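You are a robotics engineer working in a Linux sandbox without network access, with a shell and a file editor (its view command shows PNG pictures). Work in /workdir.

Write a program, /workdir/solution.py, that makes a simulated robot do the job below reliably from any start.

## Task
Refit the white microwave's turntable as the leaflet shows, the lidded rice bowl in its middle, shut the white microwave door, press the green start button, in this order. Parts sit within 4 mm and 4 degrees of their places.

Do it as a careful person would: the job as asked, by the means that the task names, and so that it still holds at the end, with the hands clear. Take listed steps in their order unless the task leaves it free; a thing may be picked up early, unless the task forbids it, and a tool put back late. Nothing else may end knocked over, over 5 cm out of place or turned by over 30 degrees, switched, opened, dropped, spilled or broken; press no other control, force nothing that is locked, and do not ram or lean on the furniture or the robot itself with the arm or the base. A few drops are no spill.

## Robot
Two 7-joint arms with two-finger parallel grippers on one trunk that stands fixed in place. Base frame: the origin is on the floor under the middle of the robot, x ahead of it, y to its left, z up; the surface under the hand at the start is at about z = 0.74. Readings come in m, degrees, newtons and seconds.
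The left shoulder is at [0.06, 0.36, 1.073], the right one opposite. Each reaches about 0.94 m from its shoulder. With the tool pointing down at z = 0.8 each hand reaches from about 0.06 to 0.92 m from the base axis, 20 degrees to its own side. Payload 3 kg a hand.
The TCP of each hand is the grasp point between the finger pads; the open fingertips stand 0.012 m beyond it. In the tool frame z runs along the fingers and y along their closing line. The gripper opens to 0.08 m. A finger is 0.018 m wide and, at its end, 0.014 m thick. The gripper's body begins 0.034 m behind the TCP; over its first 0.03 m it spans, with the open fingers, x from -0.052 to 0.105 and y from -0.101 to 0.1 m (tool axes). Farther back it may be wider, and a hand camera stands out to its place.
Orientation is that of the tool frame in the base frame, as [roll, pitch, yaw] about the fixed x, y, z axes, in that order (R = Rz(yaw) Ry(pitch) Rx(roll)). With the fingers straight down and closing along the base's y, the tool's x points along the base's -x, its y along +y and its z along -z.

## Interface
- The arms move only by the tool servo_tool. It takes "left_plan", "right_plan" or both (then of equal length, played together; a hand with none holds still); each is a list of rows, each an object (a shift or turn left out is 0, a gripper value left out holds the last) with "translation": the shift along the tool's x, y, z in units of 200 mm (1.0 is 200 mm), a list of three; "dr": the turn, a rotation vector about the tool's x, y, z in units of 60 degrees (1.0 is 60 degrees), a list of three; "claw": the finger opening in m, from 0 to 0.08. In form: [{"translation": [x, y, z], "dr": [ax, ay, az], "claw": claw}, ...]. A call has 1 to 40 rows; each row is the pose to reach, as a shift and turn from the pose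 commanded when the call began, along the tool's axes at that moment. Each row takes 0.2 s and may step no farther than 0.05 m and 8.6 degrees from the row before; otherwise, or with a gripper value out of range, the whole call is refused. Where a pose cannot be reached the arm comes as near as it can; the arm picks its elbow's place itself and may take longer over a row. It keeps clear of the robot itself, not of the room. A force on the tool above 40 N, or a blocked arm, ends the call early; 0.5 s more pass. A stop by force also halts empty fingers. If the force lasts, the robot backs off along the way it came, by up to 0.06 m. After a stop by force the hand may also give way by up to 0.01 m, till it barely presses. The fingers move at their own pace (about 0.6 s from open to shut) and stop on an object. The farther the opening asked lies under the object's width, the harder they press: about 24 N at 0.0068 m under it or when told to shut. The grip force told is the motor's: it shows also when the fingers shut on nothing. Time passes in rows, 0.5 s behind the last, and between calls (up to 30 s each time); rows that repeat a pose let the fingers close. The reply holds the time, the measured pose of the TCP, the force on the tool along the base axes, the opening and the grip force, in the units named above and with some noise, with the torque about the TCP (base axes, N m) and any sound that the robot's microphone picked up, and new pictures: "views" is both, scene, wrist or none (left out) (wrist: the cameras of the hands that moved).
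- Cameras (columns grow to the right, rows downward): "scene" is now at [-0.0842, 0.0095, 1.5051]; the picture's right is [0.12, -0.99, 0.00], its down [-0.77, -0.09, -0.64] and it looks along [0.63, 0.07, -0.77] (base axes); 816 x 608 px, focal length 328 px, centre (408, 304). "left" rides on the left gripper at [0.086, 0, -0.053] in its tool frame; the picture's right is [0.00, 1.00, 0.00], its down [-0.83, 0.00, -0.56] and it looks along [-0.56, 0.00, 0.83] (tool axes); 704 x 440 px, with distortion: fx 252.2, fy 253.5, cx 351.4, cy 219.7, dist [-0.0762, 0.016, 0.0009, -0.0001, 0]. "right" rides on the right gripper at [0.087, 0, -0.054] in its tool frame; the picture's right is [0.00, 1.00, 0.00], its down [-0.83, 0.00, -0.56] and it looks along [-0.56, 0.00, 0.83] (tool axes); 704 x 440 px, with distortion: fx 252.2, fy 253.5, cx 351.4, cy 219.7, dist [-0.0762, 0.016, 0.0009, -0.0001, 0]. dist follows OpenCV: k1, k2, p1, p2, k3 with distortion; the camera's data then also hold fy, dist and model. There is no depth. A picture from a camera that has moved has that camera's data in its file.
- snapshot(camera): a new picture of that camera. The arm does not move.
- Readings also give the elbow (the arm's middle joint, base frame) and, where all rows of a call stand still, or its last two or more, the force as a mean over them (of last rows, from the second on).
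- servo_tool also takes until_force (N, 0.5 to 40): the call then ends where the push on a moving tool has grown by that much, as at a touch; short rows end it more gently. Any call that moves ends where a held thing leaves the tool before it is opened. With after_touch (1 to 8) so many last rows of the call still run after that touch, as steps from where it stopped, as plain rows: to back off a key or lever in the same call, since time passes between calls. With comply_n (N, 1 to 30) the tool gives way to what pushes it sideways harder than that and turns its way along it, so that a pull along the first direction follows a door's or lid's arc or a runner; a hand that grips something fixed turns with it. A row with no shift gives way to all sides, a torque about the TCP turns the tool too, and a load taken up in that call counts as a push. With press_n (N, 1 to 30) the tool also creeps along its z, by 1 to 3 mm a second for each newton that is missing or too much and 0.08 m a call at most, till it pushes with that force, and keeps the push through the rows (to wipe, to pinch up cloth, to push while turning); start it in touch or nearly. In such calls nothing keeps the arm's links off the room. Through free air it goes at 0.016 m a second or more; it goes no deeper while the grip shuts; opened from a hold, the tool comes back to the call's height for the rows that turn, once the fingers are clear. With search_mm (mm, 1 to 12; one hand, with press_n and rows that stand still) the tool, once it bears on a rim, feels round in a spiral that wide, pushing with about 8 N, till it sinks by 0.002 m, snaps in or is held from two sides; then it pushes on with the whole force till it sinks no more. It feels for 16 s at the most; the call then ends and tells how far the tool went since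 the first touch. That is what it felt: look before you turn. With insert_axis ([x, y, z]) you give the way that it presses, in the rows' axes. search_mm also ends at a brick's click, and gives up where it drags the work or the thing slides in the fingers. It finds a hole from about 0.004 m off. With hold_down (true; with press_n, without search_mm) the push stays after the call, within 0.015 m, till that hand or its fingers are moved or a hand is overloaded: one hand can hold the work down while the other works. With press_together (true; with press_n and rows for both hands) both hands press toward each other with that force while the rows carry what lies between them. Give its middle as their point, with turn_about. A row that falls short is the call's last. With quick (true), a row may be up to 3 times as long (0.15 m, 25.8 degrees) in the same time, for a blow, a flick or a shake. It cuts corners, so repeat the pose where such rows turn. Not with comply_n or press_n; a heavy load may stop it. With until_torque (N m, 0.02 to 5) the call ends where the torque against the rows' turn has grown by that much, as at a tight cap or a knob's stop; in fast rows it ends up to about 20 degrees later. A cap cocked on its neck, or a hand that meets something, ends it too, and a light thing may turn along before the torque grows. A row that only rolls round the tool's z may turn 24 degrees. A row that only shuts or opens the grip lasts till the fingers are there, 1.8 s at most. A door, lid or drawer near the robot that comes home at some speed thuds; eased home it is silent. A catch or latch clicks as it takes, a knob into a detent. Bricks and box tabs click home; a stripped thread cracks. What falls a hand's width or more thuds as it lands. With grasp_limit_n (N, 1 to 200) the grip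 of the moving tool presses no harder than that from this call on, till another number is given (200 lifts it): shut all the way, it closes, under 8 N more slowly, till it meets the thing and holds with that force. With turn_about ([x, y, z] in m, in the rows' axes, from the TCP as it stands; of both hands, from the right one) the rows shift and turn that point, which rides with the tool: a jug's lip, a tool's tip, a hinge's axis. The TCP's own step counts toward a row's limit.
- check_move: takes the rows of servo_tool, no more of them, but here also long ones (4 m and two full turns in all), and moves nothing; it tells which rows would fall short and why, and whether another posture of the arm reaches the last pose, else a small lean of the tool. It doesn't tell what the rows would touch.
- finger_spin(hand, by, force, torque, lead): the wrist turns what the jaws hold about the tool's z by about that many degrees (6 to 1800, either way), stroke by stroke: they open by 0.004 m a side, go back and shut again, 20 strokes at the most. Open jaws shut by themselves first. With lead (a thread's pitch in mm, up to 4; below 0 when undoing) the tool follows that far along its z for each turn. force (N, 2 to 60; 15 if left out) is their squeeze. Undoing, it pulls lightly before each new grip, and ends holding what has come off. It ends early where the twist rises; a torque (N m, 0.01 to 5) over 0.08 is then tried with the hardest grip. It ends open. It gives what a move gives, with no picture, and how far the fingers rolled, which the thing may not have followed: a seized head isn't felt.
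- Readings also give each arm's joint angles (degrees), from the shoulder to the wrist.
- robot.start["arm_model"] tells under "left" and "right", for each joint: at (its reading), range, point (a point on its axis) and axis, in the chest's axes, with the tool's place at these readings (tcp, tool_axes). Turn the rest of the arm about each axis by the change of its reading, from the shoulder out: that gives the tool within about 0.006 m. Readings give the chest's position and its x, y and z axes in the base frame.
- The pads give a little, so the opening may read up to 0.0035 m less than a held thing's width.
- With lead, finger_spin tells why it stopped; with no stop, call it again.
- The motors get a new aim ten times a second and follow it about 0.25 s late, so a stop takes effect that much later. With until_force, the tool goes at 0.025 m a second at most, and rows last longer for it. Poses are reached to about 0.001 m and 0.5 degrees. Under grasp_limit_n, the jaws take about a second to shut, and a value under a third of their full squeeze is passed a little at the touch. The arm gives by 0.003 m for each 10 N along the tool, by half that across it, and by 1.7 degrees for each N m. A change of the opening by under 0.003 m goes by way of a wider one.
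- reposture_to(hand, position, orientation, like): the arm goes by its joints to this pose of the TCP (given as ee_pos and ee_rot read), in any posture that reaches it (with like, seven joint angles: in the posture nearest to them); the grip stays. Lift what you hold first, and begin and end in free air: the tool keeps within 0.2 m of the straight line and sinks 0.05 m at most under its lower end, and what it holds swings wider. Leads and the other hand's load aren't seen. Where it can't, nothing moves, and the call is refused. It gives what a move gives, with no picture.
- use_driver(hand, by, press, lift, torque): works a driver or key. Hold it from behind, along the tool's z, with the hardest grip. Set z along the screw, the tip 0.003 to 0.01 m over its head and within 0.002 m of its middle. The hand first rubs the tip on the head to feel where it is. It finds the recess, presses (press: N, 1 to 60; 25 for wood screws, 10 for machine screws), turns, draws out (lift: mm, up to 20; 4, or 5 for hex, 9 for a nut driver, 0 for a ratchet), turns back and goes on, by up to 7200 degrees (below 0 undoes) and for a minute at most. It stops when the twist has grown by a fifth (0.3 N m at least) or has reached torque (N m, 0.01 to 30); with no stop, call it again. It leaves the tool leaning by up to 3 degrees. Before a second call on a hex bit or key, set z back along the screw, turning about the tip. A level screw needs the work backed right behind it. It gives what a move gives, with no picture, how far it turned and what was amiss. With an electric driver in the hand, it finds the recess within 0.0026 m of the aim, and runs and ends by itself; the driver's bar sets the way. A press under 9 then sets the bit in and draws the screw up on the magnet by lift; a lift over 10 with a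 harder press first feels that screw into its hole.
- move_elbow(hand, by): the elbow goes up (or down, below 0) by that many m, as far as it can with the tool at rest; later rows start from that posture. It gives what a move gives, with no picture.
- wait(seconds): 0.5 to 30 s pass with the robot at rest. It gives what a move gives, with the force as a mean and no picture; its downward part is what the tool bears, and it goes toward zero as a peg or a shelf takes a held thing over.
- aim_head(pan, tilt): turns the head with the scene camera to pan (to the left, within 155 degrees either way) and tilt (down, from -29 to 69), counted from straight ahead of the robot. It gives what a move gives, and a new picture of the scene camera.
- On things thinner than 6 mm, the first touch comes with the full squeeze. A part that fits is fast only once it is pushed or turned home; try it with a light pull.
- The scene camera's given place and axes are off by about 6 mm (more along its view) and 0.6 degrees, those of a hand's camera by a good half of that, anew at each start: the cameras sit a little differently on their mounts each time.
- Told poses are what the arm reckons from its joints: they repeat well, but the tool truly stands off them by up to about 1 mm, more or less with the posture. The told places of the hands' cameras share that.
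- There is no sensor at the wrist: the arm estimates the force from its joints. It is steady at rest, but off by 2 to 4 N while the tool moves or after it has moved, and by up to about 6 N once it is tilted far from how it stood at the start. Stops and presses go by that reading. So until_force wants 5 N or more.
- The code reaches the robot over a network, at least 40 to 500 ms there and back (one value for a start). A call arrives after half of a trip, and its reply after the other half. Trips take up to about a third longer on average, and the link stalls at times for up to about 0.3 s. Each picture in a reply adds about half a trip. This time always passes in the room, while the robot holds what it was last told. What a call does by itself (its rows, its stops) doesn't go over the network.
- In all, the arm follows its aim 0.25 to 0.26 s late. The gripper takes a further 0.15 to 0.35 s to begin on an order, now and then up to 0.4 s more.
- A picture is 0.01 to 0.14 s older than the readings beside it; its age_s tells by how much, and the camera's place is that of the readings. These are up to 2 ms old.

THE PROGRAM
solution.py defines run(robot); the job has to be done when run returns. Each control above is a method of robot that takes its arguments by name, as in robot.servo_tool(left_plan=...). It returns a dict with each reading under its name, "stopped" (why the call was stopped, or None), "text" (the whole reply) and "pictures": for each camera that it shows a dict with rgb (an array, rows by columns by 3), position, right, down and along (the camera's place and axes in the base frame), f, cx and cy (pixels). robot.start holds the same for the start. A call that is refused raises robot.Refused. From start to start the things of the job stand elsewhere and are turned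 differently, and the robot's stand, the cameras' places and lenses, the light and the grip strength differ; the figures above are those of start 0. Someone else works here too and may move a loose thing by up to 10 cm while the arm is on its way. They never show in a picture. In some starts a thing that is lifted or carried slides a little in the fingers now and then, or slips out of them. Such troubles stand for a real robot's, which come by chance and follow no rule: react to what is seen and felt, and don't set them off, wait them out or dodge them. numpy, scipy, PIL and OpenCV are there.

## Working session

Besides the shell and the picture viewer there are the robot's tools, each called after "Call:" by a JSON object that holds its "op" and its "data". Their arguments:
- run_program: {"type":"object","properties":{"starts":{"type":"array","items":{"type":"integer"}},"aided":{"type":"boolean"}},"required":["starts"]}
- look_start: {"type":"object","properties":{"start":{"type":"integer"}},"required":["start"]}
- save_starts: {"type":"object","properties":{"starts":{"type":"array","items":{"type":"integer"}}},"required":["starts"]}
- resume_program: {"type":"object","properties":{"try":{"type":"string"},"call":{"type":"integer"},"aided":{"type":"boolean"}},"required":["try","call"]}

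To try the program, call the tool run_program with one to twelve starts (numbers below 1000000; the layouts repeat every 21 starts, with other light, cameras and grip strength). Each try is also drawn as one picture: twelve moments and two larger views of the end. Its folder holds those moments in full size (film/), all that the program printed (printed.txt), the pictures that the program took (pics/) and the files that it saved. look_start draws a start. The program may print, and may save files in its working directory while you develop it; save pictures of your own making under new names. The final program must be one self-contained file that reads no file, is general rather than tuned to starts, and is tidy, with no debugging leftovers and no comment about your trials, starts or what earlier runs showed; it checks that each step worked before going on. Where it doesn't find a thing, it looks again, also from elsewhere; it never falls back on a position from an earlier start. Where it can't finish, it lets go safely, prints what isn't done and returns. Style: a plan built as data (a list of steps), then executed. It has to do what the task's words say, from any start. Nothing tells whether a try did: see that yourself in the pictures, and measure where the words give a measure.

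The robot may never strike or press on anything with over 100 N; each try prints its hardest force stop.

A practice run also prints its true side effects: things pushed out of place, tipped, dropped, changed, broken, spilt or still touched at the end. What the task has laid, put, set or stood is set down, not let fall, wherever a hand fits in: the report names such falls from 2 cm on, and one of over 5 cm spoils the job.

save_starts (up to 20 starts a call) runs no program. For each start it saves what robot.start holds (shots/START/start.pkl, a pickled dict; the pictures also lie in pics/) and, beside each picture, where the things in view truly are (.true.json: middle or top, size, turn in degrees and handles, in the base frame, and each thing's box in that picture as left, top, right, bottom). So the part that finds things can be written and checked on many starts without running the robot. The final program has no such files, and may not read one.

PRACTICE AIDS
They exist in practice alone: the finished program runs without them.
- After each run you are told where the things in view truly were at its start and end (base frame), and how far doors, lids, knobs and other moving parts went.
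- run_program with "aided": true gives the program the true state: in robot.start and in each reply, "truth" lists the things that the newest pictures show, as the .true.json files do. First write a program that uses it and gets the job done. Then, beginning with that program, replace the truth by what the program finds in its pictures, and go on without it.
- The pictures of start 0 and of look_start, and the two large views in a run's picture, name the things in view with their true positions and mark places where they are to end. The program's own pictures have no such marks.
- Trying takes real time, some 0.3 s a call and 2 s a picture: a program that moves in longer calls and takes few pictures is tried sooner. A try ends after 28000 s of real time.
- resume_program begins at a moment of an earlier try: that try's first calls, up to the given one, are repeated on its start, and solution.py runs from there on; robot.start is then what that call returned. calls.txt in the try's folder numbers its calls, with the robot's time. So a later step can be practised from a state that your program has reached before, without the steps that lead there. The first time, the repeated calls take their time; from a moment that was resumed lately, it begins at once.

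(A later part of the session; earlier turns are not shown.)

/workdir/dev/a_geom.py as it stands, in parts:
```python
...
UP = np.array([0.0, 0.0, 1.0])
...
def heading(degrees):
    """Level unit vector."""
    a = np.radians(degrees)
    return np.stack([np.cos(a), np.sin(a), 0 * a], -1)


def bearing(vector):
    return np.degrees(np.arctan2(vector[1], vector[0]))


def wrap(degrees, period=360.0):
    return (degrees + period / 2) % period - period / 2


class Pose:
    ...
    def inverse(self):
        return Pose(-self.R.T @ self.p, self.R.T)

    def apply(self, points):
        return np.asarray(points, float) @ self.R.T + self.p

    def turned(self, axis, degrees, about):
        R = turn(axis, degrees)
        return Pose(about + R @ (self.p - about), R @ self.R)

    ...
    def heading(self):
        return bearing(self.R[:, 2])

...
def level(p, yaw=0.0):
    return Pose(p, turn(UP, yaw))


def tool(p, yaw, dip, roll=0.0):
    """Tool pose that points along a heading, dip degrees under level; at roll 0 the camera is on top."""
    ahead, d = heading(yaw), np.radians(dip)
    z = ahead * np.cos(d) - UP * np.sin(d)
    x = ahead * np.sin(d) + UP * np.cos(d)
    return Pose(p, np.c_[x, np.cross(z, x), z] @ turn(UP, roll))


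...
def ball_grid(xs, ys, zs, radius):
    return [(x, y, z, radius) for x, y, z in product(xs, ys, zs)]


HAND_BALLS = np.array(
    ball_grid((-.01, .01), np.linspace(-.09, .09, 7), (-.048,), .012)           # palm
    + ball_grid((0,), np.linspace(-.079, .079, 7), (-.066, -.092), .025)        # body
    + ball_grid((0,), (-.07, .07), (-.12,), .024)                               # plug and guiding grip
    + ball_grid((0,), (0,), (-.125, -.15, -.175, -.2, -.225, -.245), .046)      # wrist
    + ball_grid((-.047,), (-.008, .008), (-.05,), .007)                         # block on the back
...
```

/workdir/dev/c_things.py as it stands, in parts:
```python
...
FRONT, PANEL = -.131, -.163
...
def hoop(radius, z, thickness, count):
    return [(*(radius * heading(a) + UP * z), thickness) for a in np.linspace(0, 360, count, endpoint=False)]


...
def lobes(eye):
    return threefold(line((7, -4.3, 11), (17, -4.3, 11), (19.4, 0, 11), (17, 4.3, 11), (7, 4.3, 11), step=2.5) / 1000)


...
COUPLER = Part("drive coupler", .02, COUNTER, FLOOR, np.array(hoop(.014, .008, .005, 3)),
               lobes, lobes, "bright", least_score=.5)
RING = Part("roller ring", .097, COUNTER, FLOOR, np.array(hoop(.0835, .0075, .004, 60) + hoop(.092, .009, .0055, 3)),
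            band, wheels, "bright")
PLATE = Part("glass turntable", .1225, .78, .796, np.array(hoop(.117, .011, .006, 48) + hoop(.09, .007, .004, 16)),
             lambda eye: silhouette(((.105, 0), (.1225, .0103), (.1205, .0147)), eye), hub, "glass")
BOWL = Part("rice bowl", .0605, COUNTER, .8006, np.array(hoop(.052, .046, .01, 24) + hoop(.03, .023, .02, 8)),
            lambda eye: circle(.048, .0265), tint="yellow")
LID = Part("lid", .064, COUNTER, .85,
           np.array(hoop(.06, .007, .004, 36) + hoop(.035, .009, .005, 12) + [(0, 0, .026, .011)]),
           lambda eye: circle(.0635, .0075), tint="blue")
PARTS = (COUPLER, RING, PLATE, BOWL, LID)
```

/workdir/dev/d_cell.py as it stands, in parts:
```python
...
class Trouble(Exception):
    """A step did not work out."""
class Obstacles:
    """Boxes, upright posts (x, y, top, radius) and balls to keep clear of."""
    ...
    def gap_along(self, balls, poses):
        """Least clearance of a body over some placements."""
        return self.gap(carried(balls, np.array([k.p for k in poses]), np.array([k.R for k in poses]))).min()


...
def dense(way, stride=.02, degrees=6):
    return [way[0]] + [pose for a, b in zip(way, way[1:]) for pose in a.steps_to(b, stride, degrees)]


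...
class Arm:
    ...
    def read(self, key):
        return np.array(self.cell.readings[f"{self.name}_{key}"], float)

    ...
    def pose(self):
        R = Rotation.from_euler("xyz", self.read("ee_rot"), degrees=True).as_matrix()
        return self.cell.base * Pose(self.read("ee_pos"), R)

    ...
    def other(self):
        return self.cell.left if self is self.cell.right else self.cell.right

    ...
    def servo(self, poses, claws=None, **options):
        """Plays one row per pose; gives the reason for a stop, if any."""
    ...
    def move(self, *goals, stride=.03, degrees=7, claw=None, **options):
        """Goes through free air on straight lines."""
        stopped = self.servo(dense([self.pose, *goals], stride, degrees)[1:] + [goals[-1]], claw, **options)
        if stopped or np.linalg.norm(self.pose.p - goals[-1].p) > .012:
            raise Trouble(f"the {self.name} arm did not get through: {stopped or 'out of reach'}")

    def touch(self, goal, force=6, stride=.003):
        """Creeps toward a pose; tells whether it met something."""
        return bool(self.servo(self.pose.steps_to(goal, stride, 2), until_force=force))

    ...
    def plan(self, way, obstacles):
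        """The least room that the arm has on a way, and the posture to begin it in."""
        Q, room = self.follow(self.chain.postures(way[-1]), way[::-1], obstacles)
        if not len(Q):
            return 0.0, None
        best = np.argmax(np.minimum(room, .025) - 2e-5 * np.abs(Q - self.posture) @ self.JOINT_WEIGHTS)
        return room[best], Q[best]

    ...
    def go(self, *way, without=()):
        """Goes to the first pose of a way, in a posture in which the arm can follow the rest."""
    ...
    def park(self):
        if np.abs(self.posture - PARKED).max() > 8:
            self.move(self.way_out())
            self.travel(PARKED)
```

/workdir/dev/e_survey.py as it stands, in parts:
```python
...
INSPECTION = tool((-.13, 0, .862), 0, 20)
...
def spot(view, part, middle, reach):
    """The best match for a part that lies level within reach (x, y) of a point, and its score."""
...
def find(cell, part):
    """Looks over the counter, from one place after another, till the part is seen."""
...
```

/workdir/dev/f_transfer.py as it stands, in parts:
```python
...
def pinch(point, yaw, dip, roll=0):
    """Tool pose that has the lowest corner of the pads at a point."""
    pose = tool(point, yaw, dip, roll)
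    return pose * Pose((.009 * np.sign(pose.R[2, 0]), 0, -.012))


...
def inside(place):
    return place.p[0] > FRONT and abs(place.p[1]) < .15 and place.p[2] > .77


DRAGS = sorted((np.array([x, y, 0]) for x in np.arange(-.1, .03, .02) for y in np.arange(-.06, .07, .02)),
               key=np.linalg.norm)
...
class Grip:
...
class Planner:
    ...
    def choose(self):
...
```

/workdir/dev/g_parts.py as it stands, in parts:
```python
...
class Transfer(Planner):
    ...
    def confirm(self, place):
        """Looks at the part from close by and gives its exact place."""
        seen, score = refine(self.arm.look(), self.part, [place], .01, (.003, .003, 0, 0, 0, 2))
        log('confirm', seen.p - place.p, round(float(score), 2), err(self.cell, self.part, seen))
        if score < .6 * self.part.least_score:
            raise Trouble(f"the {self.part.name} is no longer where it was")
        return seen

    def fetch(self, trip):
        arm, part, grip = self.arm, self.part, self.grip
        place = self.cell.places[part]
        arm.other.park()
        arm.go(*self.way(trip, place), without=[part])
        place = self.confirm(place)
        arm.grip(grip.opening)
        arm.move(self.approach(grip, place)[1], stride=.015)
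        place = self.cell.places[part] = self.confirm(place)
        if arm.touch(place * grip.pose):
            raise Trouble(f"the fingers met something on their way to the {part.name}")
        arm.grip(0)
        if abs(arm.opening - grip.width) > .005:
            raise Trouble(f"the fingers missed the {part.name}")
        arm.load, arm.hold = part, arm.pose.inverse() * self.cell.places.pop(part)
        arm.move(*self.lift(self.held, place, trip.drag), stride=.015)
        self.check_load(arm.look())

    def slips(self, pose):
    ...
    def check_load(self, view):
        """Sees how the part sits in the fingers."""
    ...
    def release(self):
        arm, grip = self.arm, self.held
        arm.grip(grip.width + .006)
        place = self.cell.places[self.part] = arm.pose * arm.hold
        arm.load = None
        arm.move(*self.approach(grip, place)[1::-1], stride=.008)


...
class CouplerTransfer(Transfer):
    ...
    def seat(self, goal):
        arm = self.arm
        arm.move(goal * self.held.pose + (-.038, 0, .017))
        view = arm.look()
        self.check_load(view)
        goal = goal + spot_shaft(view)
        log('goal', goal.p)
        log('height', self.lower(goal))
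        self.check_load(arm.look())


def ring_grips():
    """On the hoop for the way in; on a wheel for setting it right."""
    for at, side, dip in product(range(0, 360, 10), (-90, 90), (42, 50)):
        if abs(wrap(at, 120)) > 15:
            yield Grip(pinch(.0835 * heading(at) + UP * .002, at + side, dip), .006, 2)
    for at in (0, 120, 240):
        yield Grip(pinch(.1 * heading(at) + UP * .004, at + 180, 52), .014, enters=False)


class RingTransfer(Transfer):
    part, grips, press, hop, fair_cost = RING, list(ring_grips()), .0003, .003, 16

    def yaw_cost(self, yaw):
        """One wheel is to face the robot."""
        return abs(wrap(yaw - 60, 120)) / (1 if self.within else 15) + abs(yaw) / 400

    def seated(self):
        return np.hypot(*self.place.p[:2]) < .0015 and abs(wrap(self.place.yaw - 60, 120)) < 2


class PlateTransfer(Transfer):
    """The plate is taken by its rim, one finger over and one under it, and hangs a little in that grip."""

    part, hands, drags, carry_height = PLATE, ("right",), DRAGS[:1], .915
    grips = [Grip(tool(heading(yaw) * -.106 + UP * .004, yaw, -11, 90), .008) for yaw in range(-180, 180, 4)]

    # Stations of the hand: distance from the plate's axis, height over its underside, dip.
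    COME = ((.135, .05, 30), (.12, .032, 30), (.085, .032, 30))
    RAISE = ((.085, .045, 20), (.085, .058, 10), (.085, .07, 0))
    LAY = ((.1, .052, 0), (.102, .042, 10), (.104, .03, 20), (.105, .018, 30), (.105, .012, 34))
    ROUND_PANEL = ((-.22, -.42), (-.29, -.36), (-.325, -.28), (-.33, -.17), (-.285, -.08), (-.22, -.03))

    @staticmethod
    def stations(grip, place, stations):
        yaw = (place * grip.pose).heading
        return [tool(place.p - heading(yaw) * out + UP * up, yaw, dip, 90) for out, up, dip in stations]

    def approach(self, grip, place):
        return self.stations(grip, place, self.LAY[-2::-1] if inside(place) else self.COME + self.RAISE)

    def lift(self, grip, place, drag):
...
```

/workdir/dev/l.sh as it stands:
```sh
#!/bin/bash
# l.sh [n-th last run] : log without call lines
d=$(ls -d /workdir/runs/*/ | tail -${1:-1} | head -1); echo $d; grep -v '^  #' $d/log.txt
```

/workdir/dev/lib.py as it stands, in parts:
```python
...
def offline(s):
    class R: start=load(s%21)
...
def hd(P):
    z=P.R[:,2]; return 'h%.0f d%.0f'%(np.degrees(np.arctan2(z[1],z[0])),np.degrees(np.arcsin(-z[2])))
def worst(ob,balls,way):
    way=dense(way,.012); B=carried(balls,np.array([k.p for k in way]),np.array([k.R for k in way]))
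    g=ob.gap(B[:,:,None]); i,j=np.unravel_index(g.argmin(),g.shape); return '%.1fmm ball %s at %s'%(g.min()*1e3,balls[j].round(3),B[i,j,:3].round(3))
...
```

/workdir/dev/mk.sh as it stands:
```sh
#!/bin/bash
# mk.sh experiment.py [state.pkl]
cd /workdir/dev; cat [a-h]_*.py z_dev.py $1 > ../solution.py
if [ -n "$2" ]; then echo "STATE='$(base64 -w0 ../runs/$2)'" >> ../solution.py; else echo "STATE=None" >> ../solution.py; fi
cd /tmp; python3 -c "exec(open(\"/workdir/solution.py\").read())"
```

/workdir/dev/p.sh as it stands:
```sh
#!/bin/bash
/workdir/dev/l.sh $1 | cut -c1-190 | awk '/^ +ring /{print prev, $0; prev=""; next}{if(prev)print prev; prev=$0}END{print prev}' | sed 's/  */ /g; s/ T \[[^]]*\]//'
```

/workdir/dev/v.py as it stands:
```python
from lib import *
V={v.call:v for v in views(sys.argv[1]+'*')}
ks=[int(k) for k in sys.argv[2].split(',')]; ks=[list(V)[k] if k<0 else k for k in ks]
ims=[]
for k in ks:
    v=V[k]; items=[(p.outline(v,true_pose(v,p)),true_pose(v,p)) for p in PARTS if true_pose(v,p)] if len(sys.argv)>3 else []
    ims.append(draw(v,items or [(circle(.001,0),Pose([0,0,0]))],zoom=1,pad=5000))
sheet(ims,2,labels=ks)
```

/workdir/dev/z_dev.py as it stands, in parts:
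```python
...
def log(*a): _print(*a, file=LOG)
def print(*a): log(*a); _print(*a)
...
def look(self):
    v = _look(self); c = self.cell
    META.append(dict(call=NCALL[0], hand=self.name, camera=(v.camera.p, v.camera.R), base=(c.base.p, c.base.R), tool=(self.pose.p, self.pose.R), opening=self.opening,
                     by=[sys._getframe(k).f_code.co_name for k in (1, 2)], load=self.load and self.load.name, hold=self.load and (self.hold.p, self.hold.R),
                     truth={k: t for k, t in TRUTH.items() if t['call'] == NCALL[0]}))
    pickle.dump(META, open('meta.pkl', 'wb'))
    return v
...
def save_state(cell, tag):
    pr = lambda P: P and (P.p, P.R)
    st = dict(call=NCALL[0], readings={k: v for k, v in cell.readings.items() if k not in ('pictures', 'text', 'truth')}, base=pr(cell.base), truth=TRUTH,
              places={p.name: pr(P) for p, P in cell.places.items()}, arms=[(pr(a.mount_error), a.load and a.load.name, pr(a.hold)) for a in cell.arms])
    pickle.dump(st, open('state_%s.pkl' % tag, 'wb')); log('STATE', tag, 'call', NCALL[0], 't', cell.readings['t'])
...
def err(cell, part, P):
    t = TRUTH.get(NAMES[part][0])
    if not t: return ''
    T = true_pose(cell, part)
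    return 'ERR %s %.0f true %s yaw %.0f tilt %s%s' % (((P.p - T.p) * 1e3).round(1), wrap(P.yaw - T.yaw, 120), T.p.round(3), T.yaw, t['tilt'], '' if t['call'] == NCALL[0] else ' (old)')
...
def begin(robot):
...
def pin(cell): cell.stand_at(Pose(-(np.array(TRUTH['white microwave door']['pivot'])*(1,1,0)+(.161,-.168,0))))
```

```bash
cd /workdir/dev; python3 - <<'EOF'
s=open('g_parts.py').read()
i=s.index('def ring_grips():')
s=s[:i]+'''def ring_grips():
    for at, side, dip in product(range(0, 360, 10), (-90, 90), (42, 50)):
        if abs(wrap(at, 120)) > 15:
            yield Grip(pinch(.0835 * heading(at) + UP * .002, at + side, dip), .006, 2)


class RingTransfer(Transfer):
    part, grips, press, hop, fair_cost = RING, list(ring_grips()), .0003, .003, 16

    def yaw_cost(self, yaw):
        """One wheel is to stand at the back, where the plate comes down first."""
        return (wrap(yaw, 120) / 10) ** 2 + abs(yaw) / 400


class PlateTransfer(Transfer):
    """The plate is taken by its rim, one finger over and one under it, and pivots in that grip."""

    part, hands, drags, carry_height = PLATE, ("right",), DRAGS[:1], .915
    grips = [Grip(tool(heading(yaw) * -.1035 + UP * .004, yaw, -5, 90), .008) for yaw in range(-180, 180, 4)]

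    # Stations of the hand: distance from the plate's axis, height over its underside, dip.
    COME = ((.135, .05, 30), (.12, .032, 30), (.085, .032, 30))
    RAISE = ((.085, .045, 20), (.085, .058, 10), (.085, .07, 0))
    LAY = ((.094, .0615, 0), (.097, .0527, 0), (.0977, .049, 5), (.099, .0438, 11),
           (.1007, .0342, 20), (.1017, .0278, 26), (.1025, .0212, 31), (.1032, .0135, 35))
    SLIP_UNDER = ((.16, .03, 35), (.135, .0168, 35), (.101, .0168, 35))
    ROUND_PANEL = ((-.22, -.42), (-.29, -.36), (-.325, -.28), (-.33, -.17), (-.285, -.08), (-.22, -.03))

    @staticmethod
    def stations(grip, place, stations):
        yaw = (place * grip.pose).heading
        return [tool(place.p - heading(yaw) * out + UP * up, yaw, dip, 90) for out, up, dip in stations]

    def approach(self, grip, place):
        return self.stations(grip, place, self.SLIP_UNDER if inside(place) else self.COME)

    def lift(self, grip, place, drag):
        raised = self.stations(grip, place, self.RAISE)[-1]
        return [raised] if self.within else [raised, raised + UP * (self.carry_height - raised.p[2])]

    def descent(self, grip, goal):
        """Round the panel, with the wrist kept between the two arms' bases, and into the cavity."""
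        way, between = [], self.cell.base.apply((.1, .05, 0))
        for x, y in self.ROUND_PANEL:
            yaw = bearing((x, y, 0) - between)
            way.append(tool((x, y, self.carry_height) - .1 * heading(yaw), yaw, 0, 90))
        over = self.stations(grip, goal, self.LAY)[0] + (-.014, 0, 0)
        return [*way, over + (-.11, -.008, .05)] * (not self.within) + [over + UP * .008, over]

    def seatings(self, grip):
        """The hand points straight in, and the studs are to come between the coupler's lobes."""
        yaw = -grip.pose.heading
        if abs(skew := wrap(yaw - self.cell.places[COUPLER].yaw, 120)) < 20:
            yield (skew / 10) ** 2, level((0, 0, PLATE.seat), yaw)

    def slips(self, pose):
        about = self.arm.pose
        return [pose.turned(about.R[:, 0], pitch, about.p).turned(about.R[:, 2], roll, about.p)
                for pitch, roll in product(range(-14, 15, 2), range(-6, 7, 2))]

    def take(self, place, drag):
        arm, grip = self.arm, self.grip
        _, near, under = self.approach(grip, place)
        arm.grip(.02 if self.within else .08)
        arm.move(near, stride=.015)
        if arm.touch(under):
            raise Trouble("the fingers met something on their way to the glass turntable")
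        arm.grip(0, 16 if self.within else 200)
        self.pick_up(grip.pose.inverse())
        arm.move(*self.stations(grip, place, self.LAY[-2::-1] if self.within else self.RAISE), stride=.005, degrees=2)
        arm.move(self.lift(grip, place, drag)[-1], stride=.01)

    def shift(self, goal, rise=0):
        """Slides the plate, which rests on its far side, to a place."""
        arm = self.arm
        arm.move(arm.pose + (*(goal.p - (arm.pose * arm.hold).p)[:2], rise), stride=.002)
        self.check_load(arm.look())

    def seat(self, goal):
        """The plate lands short, where it cannot squeeze the ring out, and slides on over the coupler till it drops."""
        arm = self.arm
        arm.grip(0, 16)
        self.check_load(arm.look())
        reach = arm.pose.R @ arm.hold.p
        short = goal + (-.014, 0, 0)
        slid = heading(bearing(reach)) * np.linalg.norm(reach) - heading(arm.pose.heading) * .1035
        arm.move(*self.stations(self.grip, short + -slid, self.LAY), stride=.003, degrees=2)
        arm.hold = arm.pose.inverse() * (short + UP * .006)
        self.check_load(arm.look())
        for beyond in ((3, 0, 0), (3, 3, 0), (3, -3, 0), (-1, -4, 0), (-1, 4, 0)):
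            self.shift(goal + np.array(beyond) / 1000)
            plate = arm.pose * arm.hold
            if plate.p[2] - .095 * plate.R[0, 2] < PLATE.seat + .003:
                break
        self.shift(goal, .002)
        self.shift(goal, -.002)

    def release(self):
        """The upper finger lifts off, and the lower one is drawn out from under the rim."""
        arm = self.arm
        upward = arm.pose.R[:, 1] * np.sign(arm.pose.R[2, 1])
        widths = np.array([.004, .008, .008])
        arm.servo([arm.pose + upward * width / 2 for width in widths], arm.opening + widths)
        self.put_down()
        arm.move(arm.pose + (-.035, 0, 0), arm.pose + (-.06, 0, .013), stride=.003)


def bowl_grips():
    """On the wall, from the side, leaning out as the wall does."""
    for yaw, side in product(range(-90, 91, 15), (-1, 1)):
        point = .0565 * heading(yaw + 90 * side) + UP * .049
        yield Grip(tool(point, yaw, 34).turned(heading(yaw), -18 * side, point), .005)


class BowlTransfer(Transfer):
    part, grips, carry_height, hop = BOWL, list(bowl_grips()), .816, .004

    def approach(self, grip, place):
        """Over the rim with a low wrist, then down."""
        grasp = place * grip.pose
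        above = grasp.turned(grasp.R[:, 1], 8, grasp.p) + UP * .021
        return [above + -.04 * heading(grasp.heading), above, grasp]

    def descent(self, grip, goal):
        """It sinks as soon as it is past the plate's rim."""
        front, over = super().descent(grip, goal)
        if self.within or not inside(goal):
            return [front, over]
        return [front, front + (over.p[0] - front.p[0] - .06, 0, 0), goal * grip.pose + UP * .005]


def lid_grips():
    """On the knob. Under the roof only a low hand fits, with its camera hanging down."""
    for yaw in range(-90, 91, 15):
        yield Grip(tool(UP * .033 - heading(yaw) * .003, yaw, 24, 180), .0184)
        for dip, roll in product((50, 65, 80), (0, 180)):
            yield Grip(pinch(UP * .018, yaw, dip, roll) + -.008 * (dip - 40) / 45 * heading(yaw), .0184, enters=False)


class LidTransfer(Transfer):
    part, grips, carry_height, hop, fair_cost = LID, list(lid_grips()), .859, .007, 16
'''
s=s.replace('''        arm, part, grip = self.arm, self.part, self.grip
        place = self.cell.places[part]
        arm.other.park()
        arm.go(*self.way(trip, place), without=[part])
        place = self.confirm(place)
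        arm.grip(grip.opening)
        arm.move(self.approach(grip, place)[1], stride=.015)
        place = self.cell.places[part] = self.confirm(place)
        if arm.touch(place * grip.pose):
            raise Trouble(f"the fingers met something on their way to the {part.name}")
        arm.grip(0)
        if abs(arm.opening - grip.width) > .005:
            raise Trouble(f"the fingers missed the {part.name}")
        arm.load, arm.hold = part, arm.pose.inverse() * self.cell.places.pop(part)
        arm.move(*self.lift(self.held, place, trip.drag), stride=.015)
        self.check_load(arm.look())
''','''        arm = self.arm
        arm.other.park()
        arm.go(*self.way(trip, self.place), without=PARTS[:PARTS.index(self.part) + 1])
        self.take(self.confirm(self.place), trip.drag)
        self.check_load(arm.look())

    def take(self, place, drag):
        arm, grip = self.arm, self.grip
        arm.grip(grip.opening)
        arm.move(self.approach(grip, place)[1], stride=.015)
        place = self.confirm(place)
        if arm.touch(place * grip.pose):
            raise Trouble(f"the fingers met something on their way to the {self.part.name}")
        arm.grip(0)
        self.pick_up(arm.pose.inverse() * place)
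        arm.move(*self.lift(self.held, place, drag), stride=.015)

    def pick_up(self, hold):
        if not -.005 < self.arm.opening - self.grip.width < .007:
            raise Trouble(f"the fingers missed the {self.part.name}")
        self.arm.load, self.arm.hold = self.part, hold
        del self.cell.places[self.part]

    def put_down(self):
        self.cell.places[self.part], self.arm.load = self.arm.pose * self.arm.hold, None
''').replace('''        place = self.cell.places[self.part] = arm.pose * arm.hold
        arm.load = None
        arm.move(*self.approach(grip, place)[1::-1], stride=.008)''','''        self.put_down()
        arm.move(*self.approach(grip, self.cell.places[self.part])[1::-1], stride=.008)''').replace("without=PARTS[:PARTS.index(self.part) + 1])","without=[self.part])")
open('g_parts.py','w').write(s)
EOF
cat > /tmp/c4.py <<'EOF'
import sys; sys.path.insert(0,'/workdir/dev')
from lib import *
rim=Obstacles(np.array([[(9,9,9),(10,10,10)]]),np.empty((0,4)),np.array(hoop(.0585,.053,.002,200)))
H=np.concatenate([HAND_BALLS,ball_grid((-.01, .01), np.linspace(-.09, .09, 61), (-.048,), .012)])
for z,dip,lean in product((.047,.049,.051),(28,31,34,37),(15,20)):
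    p=np.array([0,.0565,z]); P=tool(p,0,dip).turned((1,0,0),-lean,p); print(z,dip,lean,worst(rim,H,[P,P]))
EOF
python3 /tmp/c4.py | awk 'NR%2==0'; cat > t1.py <<'EOF'
from lib import *
import time
cls=eval(sys.argv[1])
for s in (eval(sys.argv[2]) if len(sys.argv)>2 else range(21)):
    c=offline(s); t0=time.time()
    if cls.part not in c.places: print(s,'no truth'); continue
    py=c.places[PLATE].yaw
    for p in PARTS[:PARTS.index(cls.part)]: c.places[p]=level((0,0,p.seat),round(py+25,-1) if p is COUPLER else 0)
    for k in range(3):
        t=cls(c); P=c.places[t.part]
        try:
            T=t.choose(); way=t.way(T,P); print(s if k==0 else '   ',P.p[:2].round(3),round(P.yaw),T.arm.name,'pick',hd(way[2]),'under' if way[2].R[2,0]<0 else '','w',T.grip.width,'drag',T.drag[:2].round(2),'to',T.goal.p[:2].round(2),round(T.goal.yaw),hd(way[-3]),'cost %.1f'%T.cost,[round(float(T.arm.plan(l,t.around)[0]),3) for l in [way]],'gap %.1f %.1f'%(1e3*t.around.gap_along(HAND_BALLS,way[:3]),1e3*t.around.gap_along(HAND_BALLS,dense(way[-5:]))),'%.0fs'%(time.time()-t0))
        except Trouble as e: print(s,P.p[:2],round(P.yaw),'NONE'); break
        if T.goal.p[0]>FRONT: break
        c.places[t.part]=T.goal
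EOF
python3 t1.py PlateTransfer '[3,11,15]'; python3 t1.py BowlTransfer '[3,11,15]'
```

```text
0.047 28 20 0.4mm ball [-0.01   0.018 -0.048  0.012] at [-0.047  0.044  0.066]
0.047 31 20 2.5mm ball [-0.01   0.015 -0.048  0.012] at [-0.046  0.048  0.067]
0.047 34 20 4.4mm ball [-0.01   0.015 -0.048  0.012] at [-0.045  0.049  0.07 ]
0.047 37 20 6.4mm ball [-0.01   0.015 -0.048  0.012] at [-0.044  0.05   0.072]
0.049 28 20 2.2mm ball [-0.01   0.015 -0.048  0.012] at [-0.047  0.047  0.067]
0.049 31 20 4.2mm ball [-0.01   0.015 -0.048  0.012] at [-0.046  0.048  0.069]
0.049 34 20 6.3mm ball [-0.01   0.015 -0.048  0.012] at [-0.045  0.049  0.072]
0.049 37 20 8.2mm ball [-0.01   0.012 -0.048  0.012] at [-0.044  0.052  0.073]
0.051 28 20 3.9mm ball [-0.01   0.015 -0.048  0.012] at [-0.047  0.047  0.069]
0.051 31 20 6.1mm ball [-0.01   0.015 -0.048  0.012] at [-0.046  0.048  0.071]
0.051 34 20 8.0mm ball [-0.01   0.012 -0.048  0.012] at [-0.045  0.052  0.073]
0.051 37 20 10.0mm ball [-0.01   0.012 -0.048  0.012] at [-0.044  0.052  0.075]
3 [-0.111 -0.461] -7 right pick h-27 d30  w 0.008 drag [0. 0.] to [0. 0.] 20 h0 d35 cost 2.6 [0.045] gap 6.1 11.7 0s
11 [-0.107 -0.437] 6 NONE
15 [-0.036 -0.441] 14 right pick h-18 d30  w 0.008 drag [0. 0.] to [0. 0.] 32 h-0 d35 cost 3.3 [0.034] gap 6.1 11.7 0s
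3 [-0.289 -0.134] 0 right pick h-18 d32  w 0.005 drag [0. 0.] to [0. 0.] 0 h-18 d32 cost 4.5 [0.022] gap 28.6 2.9 1s
11 [-0.289 -0.134] 0 right pick h-18 d32  w 0.005 drag [0. 0.] to [0. 0.] 0 h-18 d32 cost 4.5 [0.017] gap 28.6 2.9 1s
15 [-0.274 -0.138] -4 right pick h-37 d32  w 0.005 drag [0. 0.] to [0. 0.] 10 h-23 d32 cost 4.5 [0.019] gap 28.6 2.9 1s
```

```bash
cd /workdir/dev; (python3 t1.py PlateTransfer > /tmp/p.txt; python3 t1.py BowlTransfer > /tmp/b.txt) & timeout 500 python3 t1.py LidTransfer '[3,11,15]'; wait; cut -c1-130 /tmp/p.txt | sed 's/w 0.008 drag .0. 0.. to .0. 0..//'; sed 's/w 0.005 drag .0. 0.. to .0. 0..//' /tmp/b.txt
```

```text
3 [-0.192 -0.275] -7 NONE
11 [-0.229 -0.275] 6 NONE
15 [-0.179 -0.298] 14 NONE
0 [-0.088 -0.436] 5 right pick h-27 d30   32 h-0 d35 cost 2.7 [0.034] gap 6.1 11.7 0s
1 [-0.093 -0.451] -3 right pick h-23 d30   20 h0 d35 cost 2.6 [0.03] gap 6.1 11.7 0s
2 [-0.108 -0.435] 6 right pick h-26 d30   32 h-0 d35 cost 2.7 [0.045] gap 6.1 11.7 0s
3 [-0.111 -0.461] -7 right pick h-27 d30   20 h0 d35 cost 2.6 [0.045] gap 6.1 11.7 0s
4 [-0.123 -0.455] -3 right pick h-15 d30   12 h0 d35 cost 2.2 [0.028] gap 9.2 11.7 0s
5 [-0.144 -0.457] -8 right pick h-24 d30   16 h-0 d35 cost 0.9 [0.033] gap 16.2 11.7 0s
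6 [-0.109 -0.433] 8 right pick h-24 d30   32 h-0 d35 cost 5.6 [0.003] gap 6.1 11.7 1s
7 [-0.121 -0.441] 0 right pick h-16 d30   16 h-0 d35 cost 2.1 [0.018] gap 7.8 11.7 0s
8 [-0.131 -0.46 ] -4 right pick h-20 d30   16 h-0 d35 cost 1.3 [0.024] gap 10.7 11.7 0s
9 [-0.133 -0.436] 0 right pick h-20 d30   20 h0 d35 cost 1.0 [0.025] gap 12.0 11.7 0s
10 [-0.152 -0.471] -10 right pick h-18 d30   8 h-0 d35 cost 3.1 [0.025] gap 29.2 11.7 0s
11 [-0.107 -0.437] 6 NONE
12 [-0.139 -0.469] -3 right pick h-23 d30   20 h0 d35 cost 1.7 [0.015] gap 13.5 11.7 0s
13 [-0.118 -0.47 ] -6 right pick h-18 d30   12 h0 d35 cost 3.8 [0.014] gap 6.3 11.7 0s
14 [-0.115 -0.452] 2 right pick h-30 d30   32 h-0 d35 cost 4.6 [0.006] gap 6.1 11.7 1s
15 [-0.036 -0.441] 14 right pick h-18 d30   32 h-0 d35 cost 3.3 [0.034] gap 6.1 11.7 0s
16 [-0.109 -0.454] -5 right pick h-29 d30   24 h0 d35 cost 3.2 [0.012] gap 6.1 11.7 0s
17 [-0.082 -0.47 ] -4 right pick h-28 d30   24 h0 d35 cost 8.1 [0.005] gap 6.1 11.7 1s
18 [-0.063 -0.437] 7 right pick h-25 d30   32 h-0 d35 cost 2.7 [0.045] gap 6.1 11.7 0s
19 [-0.102 -0.448] -1 right pick h-21 d30   20 h0 d35 cost 2.6 [0.045] gap 6.1 11.7 0s
20 [-0.104 -0.461] 0 right pick h-20 d30   20 h0 d35 cost 2.6 [0.022] gap 6.1 11.7 0s
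0 [-0.289 -0.134] 0 right pick h-18 d32   0 h-18 d32 cost 4.5 [0.017] gap 28.6 2.9 0s
1 [-0.289 -0.134] 0 right pick h-18 d32   0 h-18 d32 cost 4.5 [0.017] gap 28.6 2.9 0s
2 [-0.289 -0.134] 0 right pick h-18 d32   0 h-18 d32 cost 4.5 [0.022] gap 28.6 2.9 0s
3 [-0.289 -0.134] 0 right pick h-18 d32   0 h-18 d32 cost 4.5 [0.022] gap 28.6 2.9 0s
4 [-0.289 -0.134] 0 right pick h-18 d32   0 h-18 d32 cost 4.5 [0.022] gap 28.6 2.9 0s
5 [-0.256 -0.118] 7 right pick h-26 d32   10 h-23 d32 cost 4.5 [0.024] gap 26.3 2.9 1s
6 [-0.289 -0.134] 0 right pick h-33 d32   10 h-23 d32 cost 4.5 [0.018] gap 28.6 2.9 1s
7 [-0.289 -0.134] 0 right pick h-33 d32   10 h-23 d32 cost 4.5 [0.021] gap 28.6 2.9 1s
8 [-0.3   -0.133] -4 right pick h-37 d32   10 h-23 d32 cost 4.5 [0.021] gap 28.9 2.9 1s
9 [-0.289 -0.134] 0 right pick h-33 d32   10 h-23 d32 cost 4.5 [0.021] gap 28.6 2.9 1s
10 [-0.289 -0.134] 0 right pick h-18 d32   0 h-18 d32 cost 4.5 [0.017] gap 28.6 2.9 0s
11 [-0.289 -0.134] 0 right pick h-18 d32   0 h-18 d32 cost 4.5 [0.017] gap 28.6 2.9 1s
12 [-0.28  -0.139] 5 right pick h-28 d32   10 h-23 d32 cost 4.5 [0.019] gap 28.6 2.9 1s
13 [-0.289 -0.134] 0 right pick h-33 d32   10 h-23 d32 cost 4.5 [0.021] gap 28.6 2.9 1s
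14 [-0.289 -0.134] 0 right pick h-18 d32   0 h-18 d32 cost 4.5 [0.017] gap 28.6 2.9 1s
15 [-0.274 -0.138] -4 right pick h-37 d32   10 h-23 d32 cost 4.5 [0.019] gap 28.6 2.9 1s
16 [-0.289 -0.134] 0 right pick h-33 d32   10 h-23 d32 cost 4.5 [0.018] gap 28.6 2.9 1s
17 [-0.289 -0.134] 0 right pick h-33 d32   10 h-23 d32 cost 4.5 [0.018] gap 28.6 2.9 1s
18 [-0.289 -0.134] 0 right pick h-18 d32   0 h-18 d32 cost 4.5 [0.022] gap 28.6 2.9 0s
19 [-0.289 -0.134] 0 right pick h-18 d32   0 h-18 d32 cost 4.5 [0.022] gap 28.6 2.9 0s
20 [-0.311 -0.143] -2 right pick h-35 d32   10 h-23 d32 cost 4.5 [0.019] gap 32.2 2.9 1s
```

```bash
cd /workdir/dev; cat > x1.py <<'EOF'
def inspect(cell,parts):
    a=cell.right; a.other.park(); a.grip(.08); a.go(INSPECTION); v=a.look()
    for part in parts:
        P,sc=spot(v,part,np.array([0,0,part.seat]),(.02,.02)); log('inside',part.name,P.p,round(P.yaw),'%.2f'%sc,err(cell,part,P)); cell.places[part]=P
def do(cell,cls):
    part=cls.part
    for k in range(3):
        find(cell,part)
        t=cls(cell); t.run(t.choose())
        if inside(cell.places[part]): break
    save_state(cell,cls.part.name.split()[-1])
def run(robot):
    cell=begin(robot); pin(cell)
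    do(cell,PlateTransfer); inspect(cell,[RING,PLATE])
    do(cell,BowlTransfer)
    a=cell.right; a.go(INSPECTION+(-.04,0,.01)); a.look()
EOF
./mk.sh x1.py 022_start3/state_ring.pkl
```

```text
(no output)
```

Call:
{"op": "resume_program", "data": {"try": "022_start3", "call": 109, "aided": true}}

```text
start 3: the program ran to its end; ended at 385 s after 58 calls; force stops 0; side effects: none; picture: runs/034_start3/film.png
truly, at the start (base frame, m): roller ring middle [0.524, 0.179, 0.747], turned -78.0 degrees; small glass turntable middle [0.67, -0.351, 0.784], turned -97.0 degrees; bowl of lemon rice middle [0.492, -0.024, 0.767], turned -90.0 degrees; splatter lid middle [0.589, -0.165, 0.758], turned -97.0 degrees; drive coupler middle [0.613, 0.028, 0.746], turned -92.0 degrees; white microwave door middle [0.452, 0.265, 0.89], turned to 90.0 degrees (shut 0.0, open 90.0); green start button middle [0.616, -0.135, 0.812], slid to -0.0 (shut 0.0, open 0.003); white microwave time dial middle [0.609, -0.113, 0.89], turned to 0.0 degrees (shut 0.0, open 300.0); turntable leaflet middle [0.767, 0.055, 1.153], turned -90.0 degrees; red stop button middle [0.616, -0.091, 0.812], slid to -0.0 (shut 0.0, open 0.003); drying stand middle [0.67, -0.351, 0.76], turned -97.0 degrees
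truly, at the end (base frame, m): roller ring middle [0.786, 0.11, 0.789], turned -101.0 degrees; small glass turntable middle [0.782, 0.11, 0.8], turned -67.0 degrees; bowl of lemon rice middle [0.781, 0.11, 0.828], turned -92.0 degrees; splatter lid middle [0.589, -0.165, 0.758], turned -97.0 degrees; white microwave door middle [0.452, 0.265, 0.89], turned to 90.0 degrees (shut 0.0, open 90.0); green start button middle [0.616, -0.135, 0.812], slid to -0.0 (shut 0.0, open 0.003); red stop button middle [0.616, -0.091, 0.812], slid to -0.0 (shut 0.0, open 0.003); white microwave time dial middle [0.609, -0.113, 0.89], turned to 0.0 degrees (shut 0.0, open 300.0); turntable leaflet middle [0.767, 0.055, 1.153], turned -90.0 degrees
truly, parts that move: white microwave door turns from 0 (shut) to 90 (open) degrees: 90 at the start, 90 to 90 on the way, 90 at the end; green start button slides from 0 (shut) to 3 (open) mm: -0 at the start, -0 to -0 on the way, -0 at the end; white microwave time dial turns from 0 (shut) to 300 (open) degrees: 0 at the start, 0 to 0 on the way, 0 at the end; red stop button slides from 0 (shut) to 3 (open) mm: -0 at the start, -0 to -0 on the way, -0 at the end
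```

```bash
cd /workdir/dev; ./p.sh
```

```text
/workdir/runs/034_start3/
survey glass turntable [-0.1105 -0.46 0.78 ] -4 0.54 ERR [0.5 1. 0. ] 3 true [-0.111 -0.461 0.78 ] yaw -7 tilt 0
survey rice bowl [-0.2894 -0.1326 0.74 ] 0 0.79 ERR [-0.4 1.4 0.5] 0 true [-0.289 -0.134 0.74 ] yaw 0 tilt 0
survey lid [-0.193 -0.2745 0.74 ] 0 0.75 ERR [-1. 0.5 0. ] 7 true [-0.192 -0.275 0.74 ] yaw -7 tilt 0
confirm [0.0016 0. 0. ] 0.59 ERR [2.1 1. 0. ] 0 true [-0.111 -0.461 0.78 ] yaw -7 tilt 0
load [-0.0005 -0.0009 0.0109] tilt 0.7 0.53 ERR [-1.2 -0.6 1.5] 3 true [-0.093 -0.469 0.912] yaw -7 tilt 0
load [-0.0022 0.0021 -0.0173] tilt 10.4 0.67 ERR [-0.6 1.1 1. ] 2 true [-0.008 -0. 0.844] yaw 18 tilt 10
load [-0.0001 0.0007 0.0009] tilt 3.4 0.72 ERR [-0.1 0.7 0.9] 1 true [-0.014 -0. 0.802] yaw 20 tilt 3
load [-0.0002 0.0009 0.0006] tilt 3.1 0.71 ERR [-0.2 0.7 0.6] -0 true [0.002 0.001 0.801] yaw 21 tilt 3
load [0.0005 0.001 0.0001] tilt 3.3 0.71 ERR [0.3 0.7 0.9] -2 true [ 0.001 -0.001 0.801] yaw 22 tilt 3
load [-0.0001 -0.0001 0.0007] tilt 2.6 0.7 ERR [0.4 0.4 0.7] -3 true [ 0. -0. 0.8] yaw 21 tilt 3
STATE turntable call 138 t 327.4
inside roller ring [0.0007 0.0019 0.782 ] -11 0.47 ERR [0.8 0.9 0. ] 0 true [-0. 0.001 0.782] yaw -11 tilt 0
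inside glass turntable [0.0011 0.0011 0.796 ] 24 0.54 ERR [0.1 1.1 0. ] 1 true [ 0.001 -0. 0.796] yaw 23 tilt 0
survey rice bowl [-0.2892 -0.1324 0.74 ] 0 0.79 ERR [-0.2 1.6 0.5] 0 true [-0.289 -0.134 0.74 ] yaw 0 tilt 0
survey lid [-0.1928 -0.2742 0.74 ] 0 0.75 ERR [-0.8 0.8 0. ] 7 true [-0.192 -0.275 0.74 ] yaw -7 tilt 0
confirm [ 0.0013 -0.0009 0. ] 0.71 ERR [1. 0.8 0.5] -0 true [-0.289 -0.134 0.74 ] yaw 0 tilt 0
confirm [-0.0003 0.0002 0. ] 0.65 ERR [0.7 1. 0.5] -0 true [-0.289 -0.134 0.74 ] yaw 0 tilt 0
load [0.0053 0.0029 0.0036] tilt 5.9 0.66 ERR [ 2.2 4.1 -0.9] 2 true [-0.286 -0.134 0.82 ] yaw -3 tilt 5
load [-0.0007 -0.0006 0.0011] tilt 0.9 0.66 ERR [ 0.4 0.9 -0.7] 1 true [-0.001 -0.001 0.818] yaw -2 tilt 1
STATE bowl call 165 t 382.4
```

```bash
cd /workdir; grep '^  #' runs/034_start3/log.txt | sed -n '12,60p' | sed 's/q \[[^]]*\]//; s/  */ /g' | cut -c1-150; cd dev; python3 v.py 034 -8,-3,-2,-1
```

```text
 #123 r serv t284 [-0.1854 -0.4222 0.9151] h-27 d-0 F [ 4.8 3.1 -8.9] o0.0080 g45 
 #125 r serv t294 [-0.1459 0.0022 0.8787] h-2 d0 F [ 2.3 1.3 -7.7] o0.0080 g45 
 #126 r serv t296 [-0.109 0.0044 0.8647] h-2 d0 F [ 2.1 0.7 -5.3] o0.0080 g45 
 #127 r serv t297 [-0.109 0.0043 0.8648] h-2 d0 F [ 1.9 0.8 -7.8] o0.0108 g20 
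 #129 r serv t306 [-0.1162 0.0001 0.8136] h0 d33 F [1.1 2.9 3.2] o0.0120 g19 
 #131 r serv t311 [-0.1 -0.0005 0.8118] h0 d34 F [-2.3 3.4 2.5] o0.0120 g17 
 #133 r serv t315 [-0.101 -0.0032 0.8122] h0 d34 F [ 0.8 3.3 -1.1] o0.0118 g17 
 #135 r serv t318 [-0.1019 -0.002 0.81 ] h-0 d33 F [ 3.2 0.6 -1.3] o0.0120 g18 
 #137 r serv t322 [-0.1 -0.002 0.8126] h0 d35 F [ 1.3 0.7 -2.7] o0.0203 g1 
 #138 r serv t327 [-0.1596 -0.0025 0.8259] h0 d35 F [ 0.5 2.6 -2.1] o0.0201 g0 
 #139 r serv t330 [-0.1596 -0.0026 0.8258] h0 d35 F [ 0.1 1.9 -3. ] o0.0798 g0 
 #140 r serv t334 [-0.1299 0.0007 0.8627] h-0 d20 F [2.5 1.9 0.2] o0.0798 g0 
 #142 r serv t336 [-0.1298 0.0006 0.8627] h-0 d20 F [ 2.4 2. -0.5] o0.0798 g0 
 #143 r serv t339 [-0.3295 -0.1702 0.9995] h0 d50 F [ 3.9 4.8 -0.3] o0.0798 g0 
 #145 r serv t343 [-0.3294 -0.1701 0.9995] h0 d50 F [3.9 3.8 0.8] o0.0798 g0 
 #146 r repo t346 [-0.3237 -0.1956 0.8614] h-21 d57 F [ 3.8 2.8 -1.4] o0.0798 g0 off 2 
 #147 r repo t348 [-0.2595 -0.2415 0.8607] h-31 d35 F [ 4.6 2.2 -2.6] o0.0798 g0 off 2 
 #148 r repo t350 [-0.3042 -0.1942 0.8468] h-24 d26 F [ 3.6 0.7 -0.5] o0.0798 g0 off 2 
 #149 r repo t351 [-0.3557 -0.1688 0.8297] h-21 d25 F [ 3.4 2.2 -0.9] o0.0798 g0 off 2 
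 #150 r serv t352 [-0.3549 -0.1694 0.8101] h-21 d25 F [ 3. 2.3 -0.3] o0.0798 g0 
 #152 r serv t355 [-0.3549 -0.1694 0.8102] h-21 d25 F [ 1.9 2.7 -2.3] o0.0190 g0 
 #153 r serv t357 [-0.3164 -0.1813 0.81 ] h-21 d25 F [ 0.9 2.2 -1.6] o0.0190 g0 
 #155 r serv t360 [-0.3166 -0.1828 0.7892] h-19 d32 F [ 1.9 1.1 -0.3] o0.0190 g0 
 #156 r serv t362 [-0.3165 -0.1829 0.7887] h-19 d32 F [ 2.4 2.2 -0.4] o0.0042 g44 
 #157 r serv t365 [-0.317 -0.183 0.8645] h-19 d32 F [ 2.9 1.8 -2.6] o0.0042 g45 
 #159 r serv t370 [-0.0911 -0.0489 0.8679] h-21 d32 F [ 2.8 2.7 -3.5] o0.0042 g45 
 #160 r serv t372 [-0.0307 -0.0485 0.8676] h-21 d32 F [ 2.6 1.4 -4.1] o0.0042 g45 
 #162 r serv t374 [-0.03 -0.0484 0.8666] h-21 d32 F [ 3.1 2.2 -3.4] o0.0042 g45 
 #163 r serv t378 [-0.0295 -0.0491 0.8498] h-21 d32 F [ 3.8 1.8 -3.1] o0.0042 g45 {'stopped': "stopped in row 13 (right hand): the force on the tool c
 #164 r serv t380 [-0.0294 -0.049 0.8498] h-21 d32 F [3.2 4.8 0. ] o0.0112 g0 
 #165 r serv t382 [-0.0662 -0.0349 0.8701] h-23 d25 F [ 4.9 1.4 -6.4] o0.0112 g0 
 #166 r serv t384 [-0.1706 0.0004 0.8719] h-0 d20 F [ 1. 0.4 -0.3] o0.0112 g0 
```

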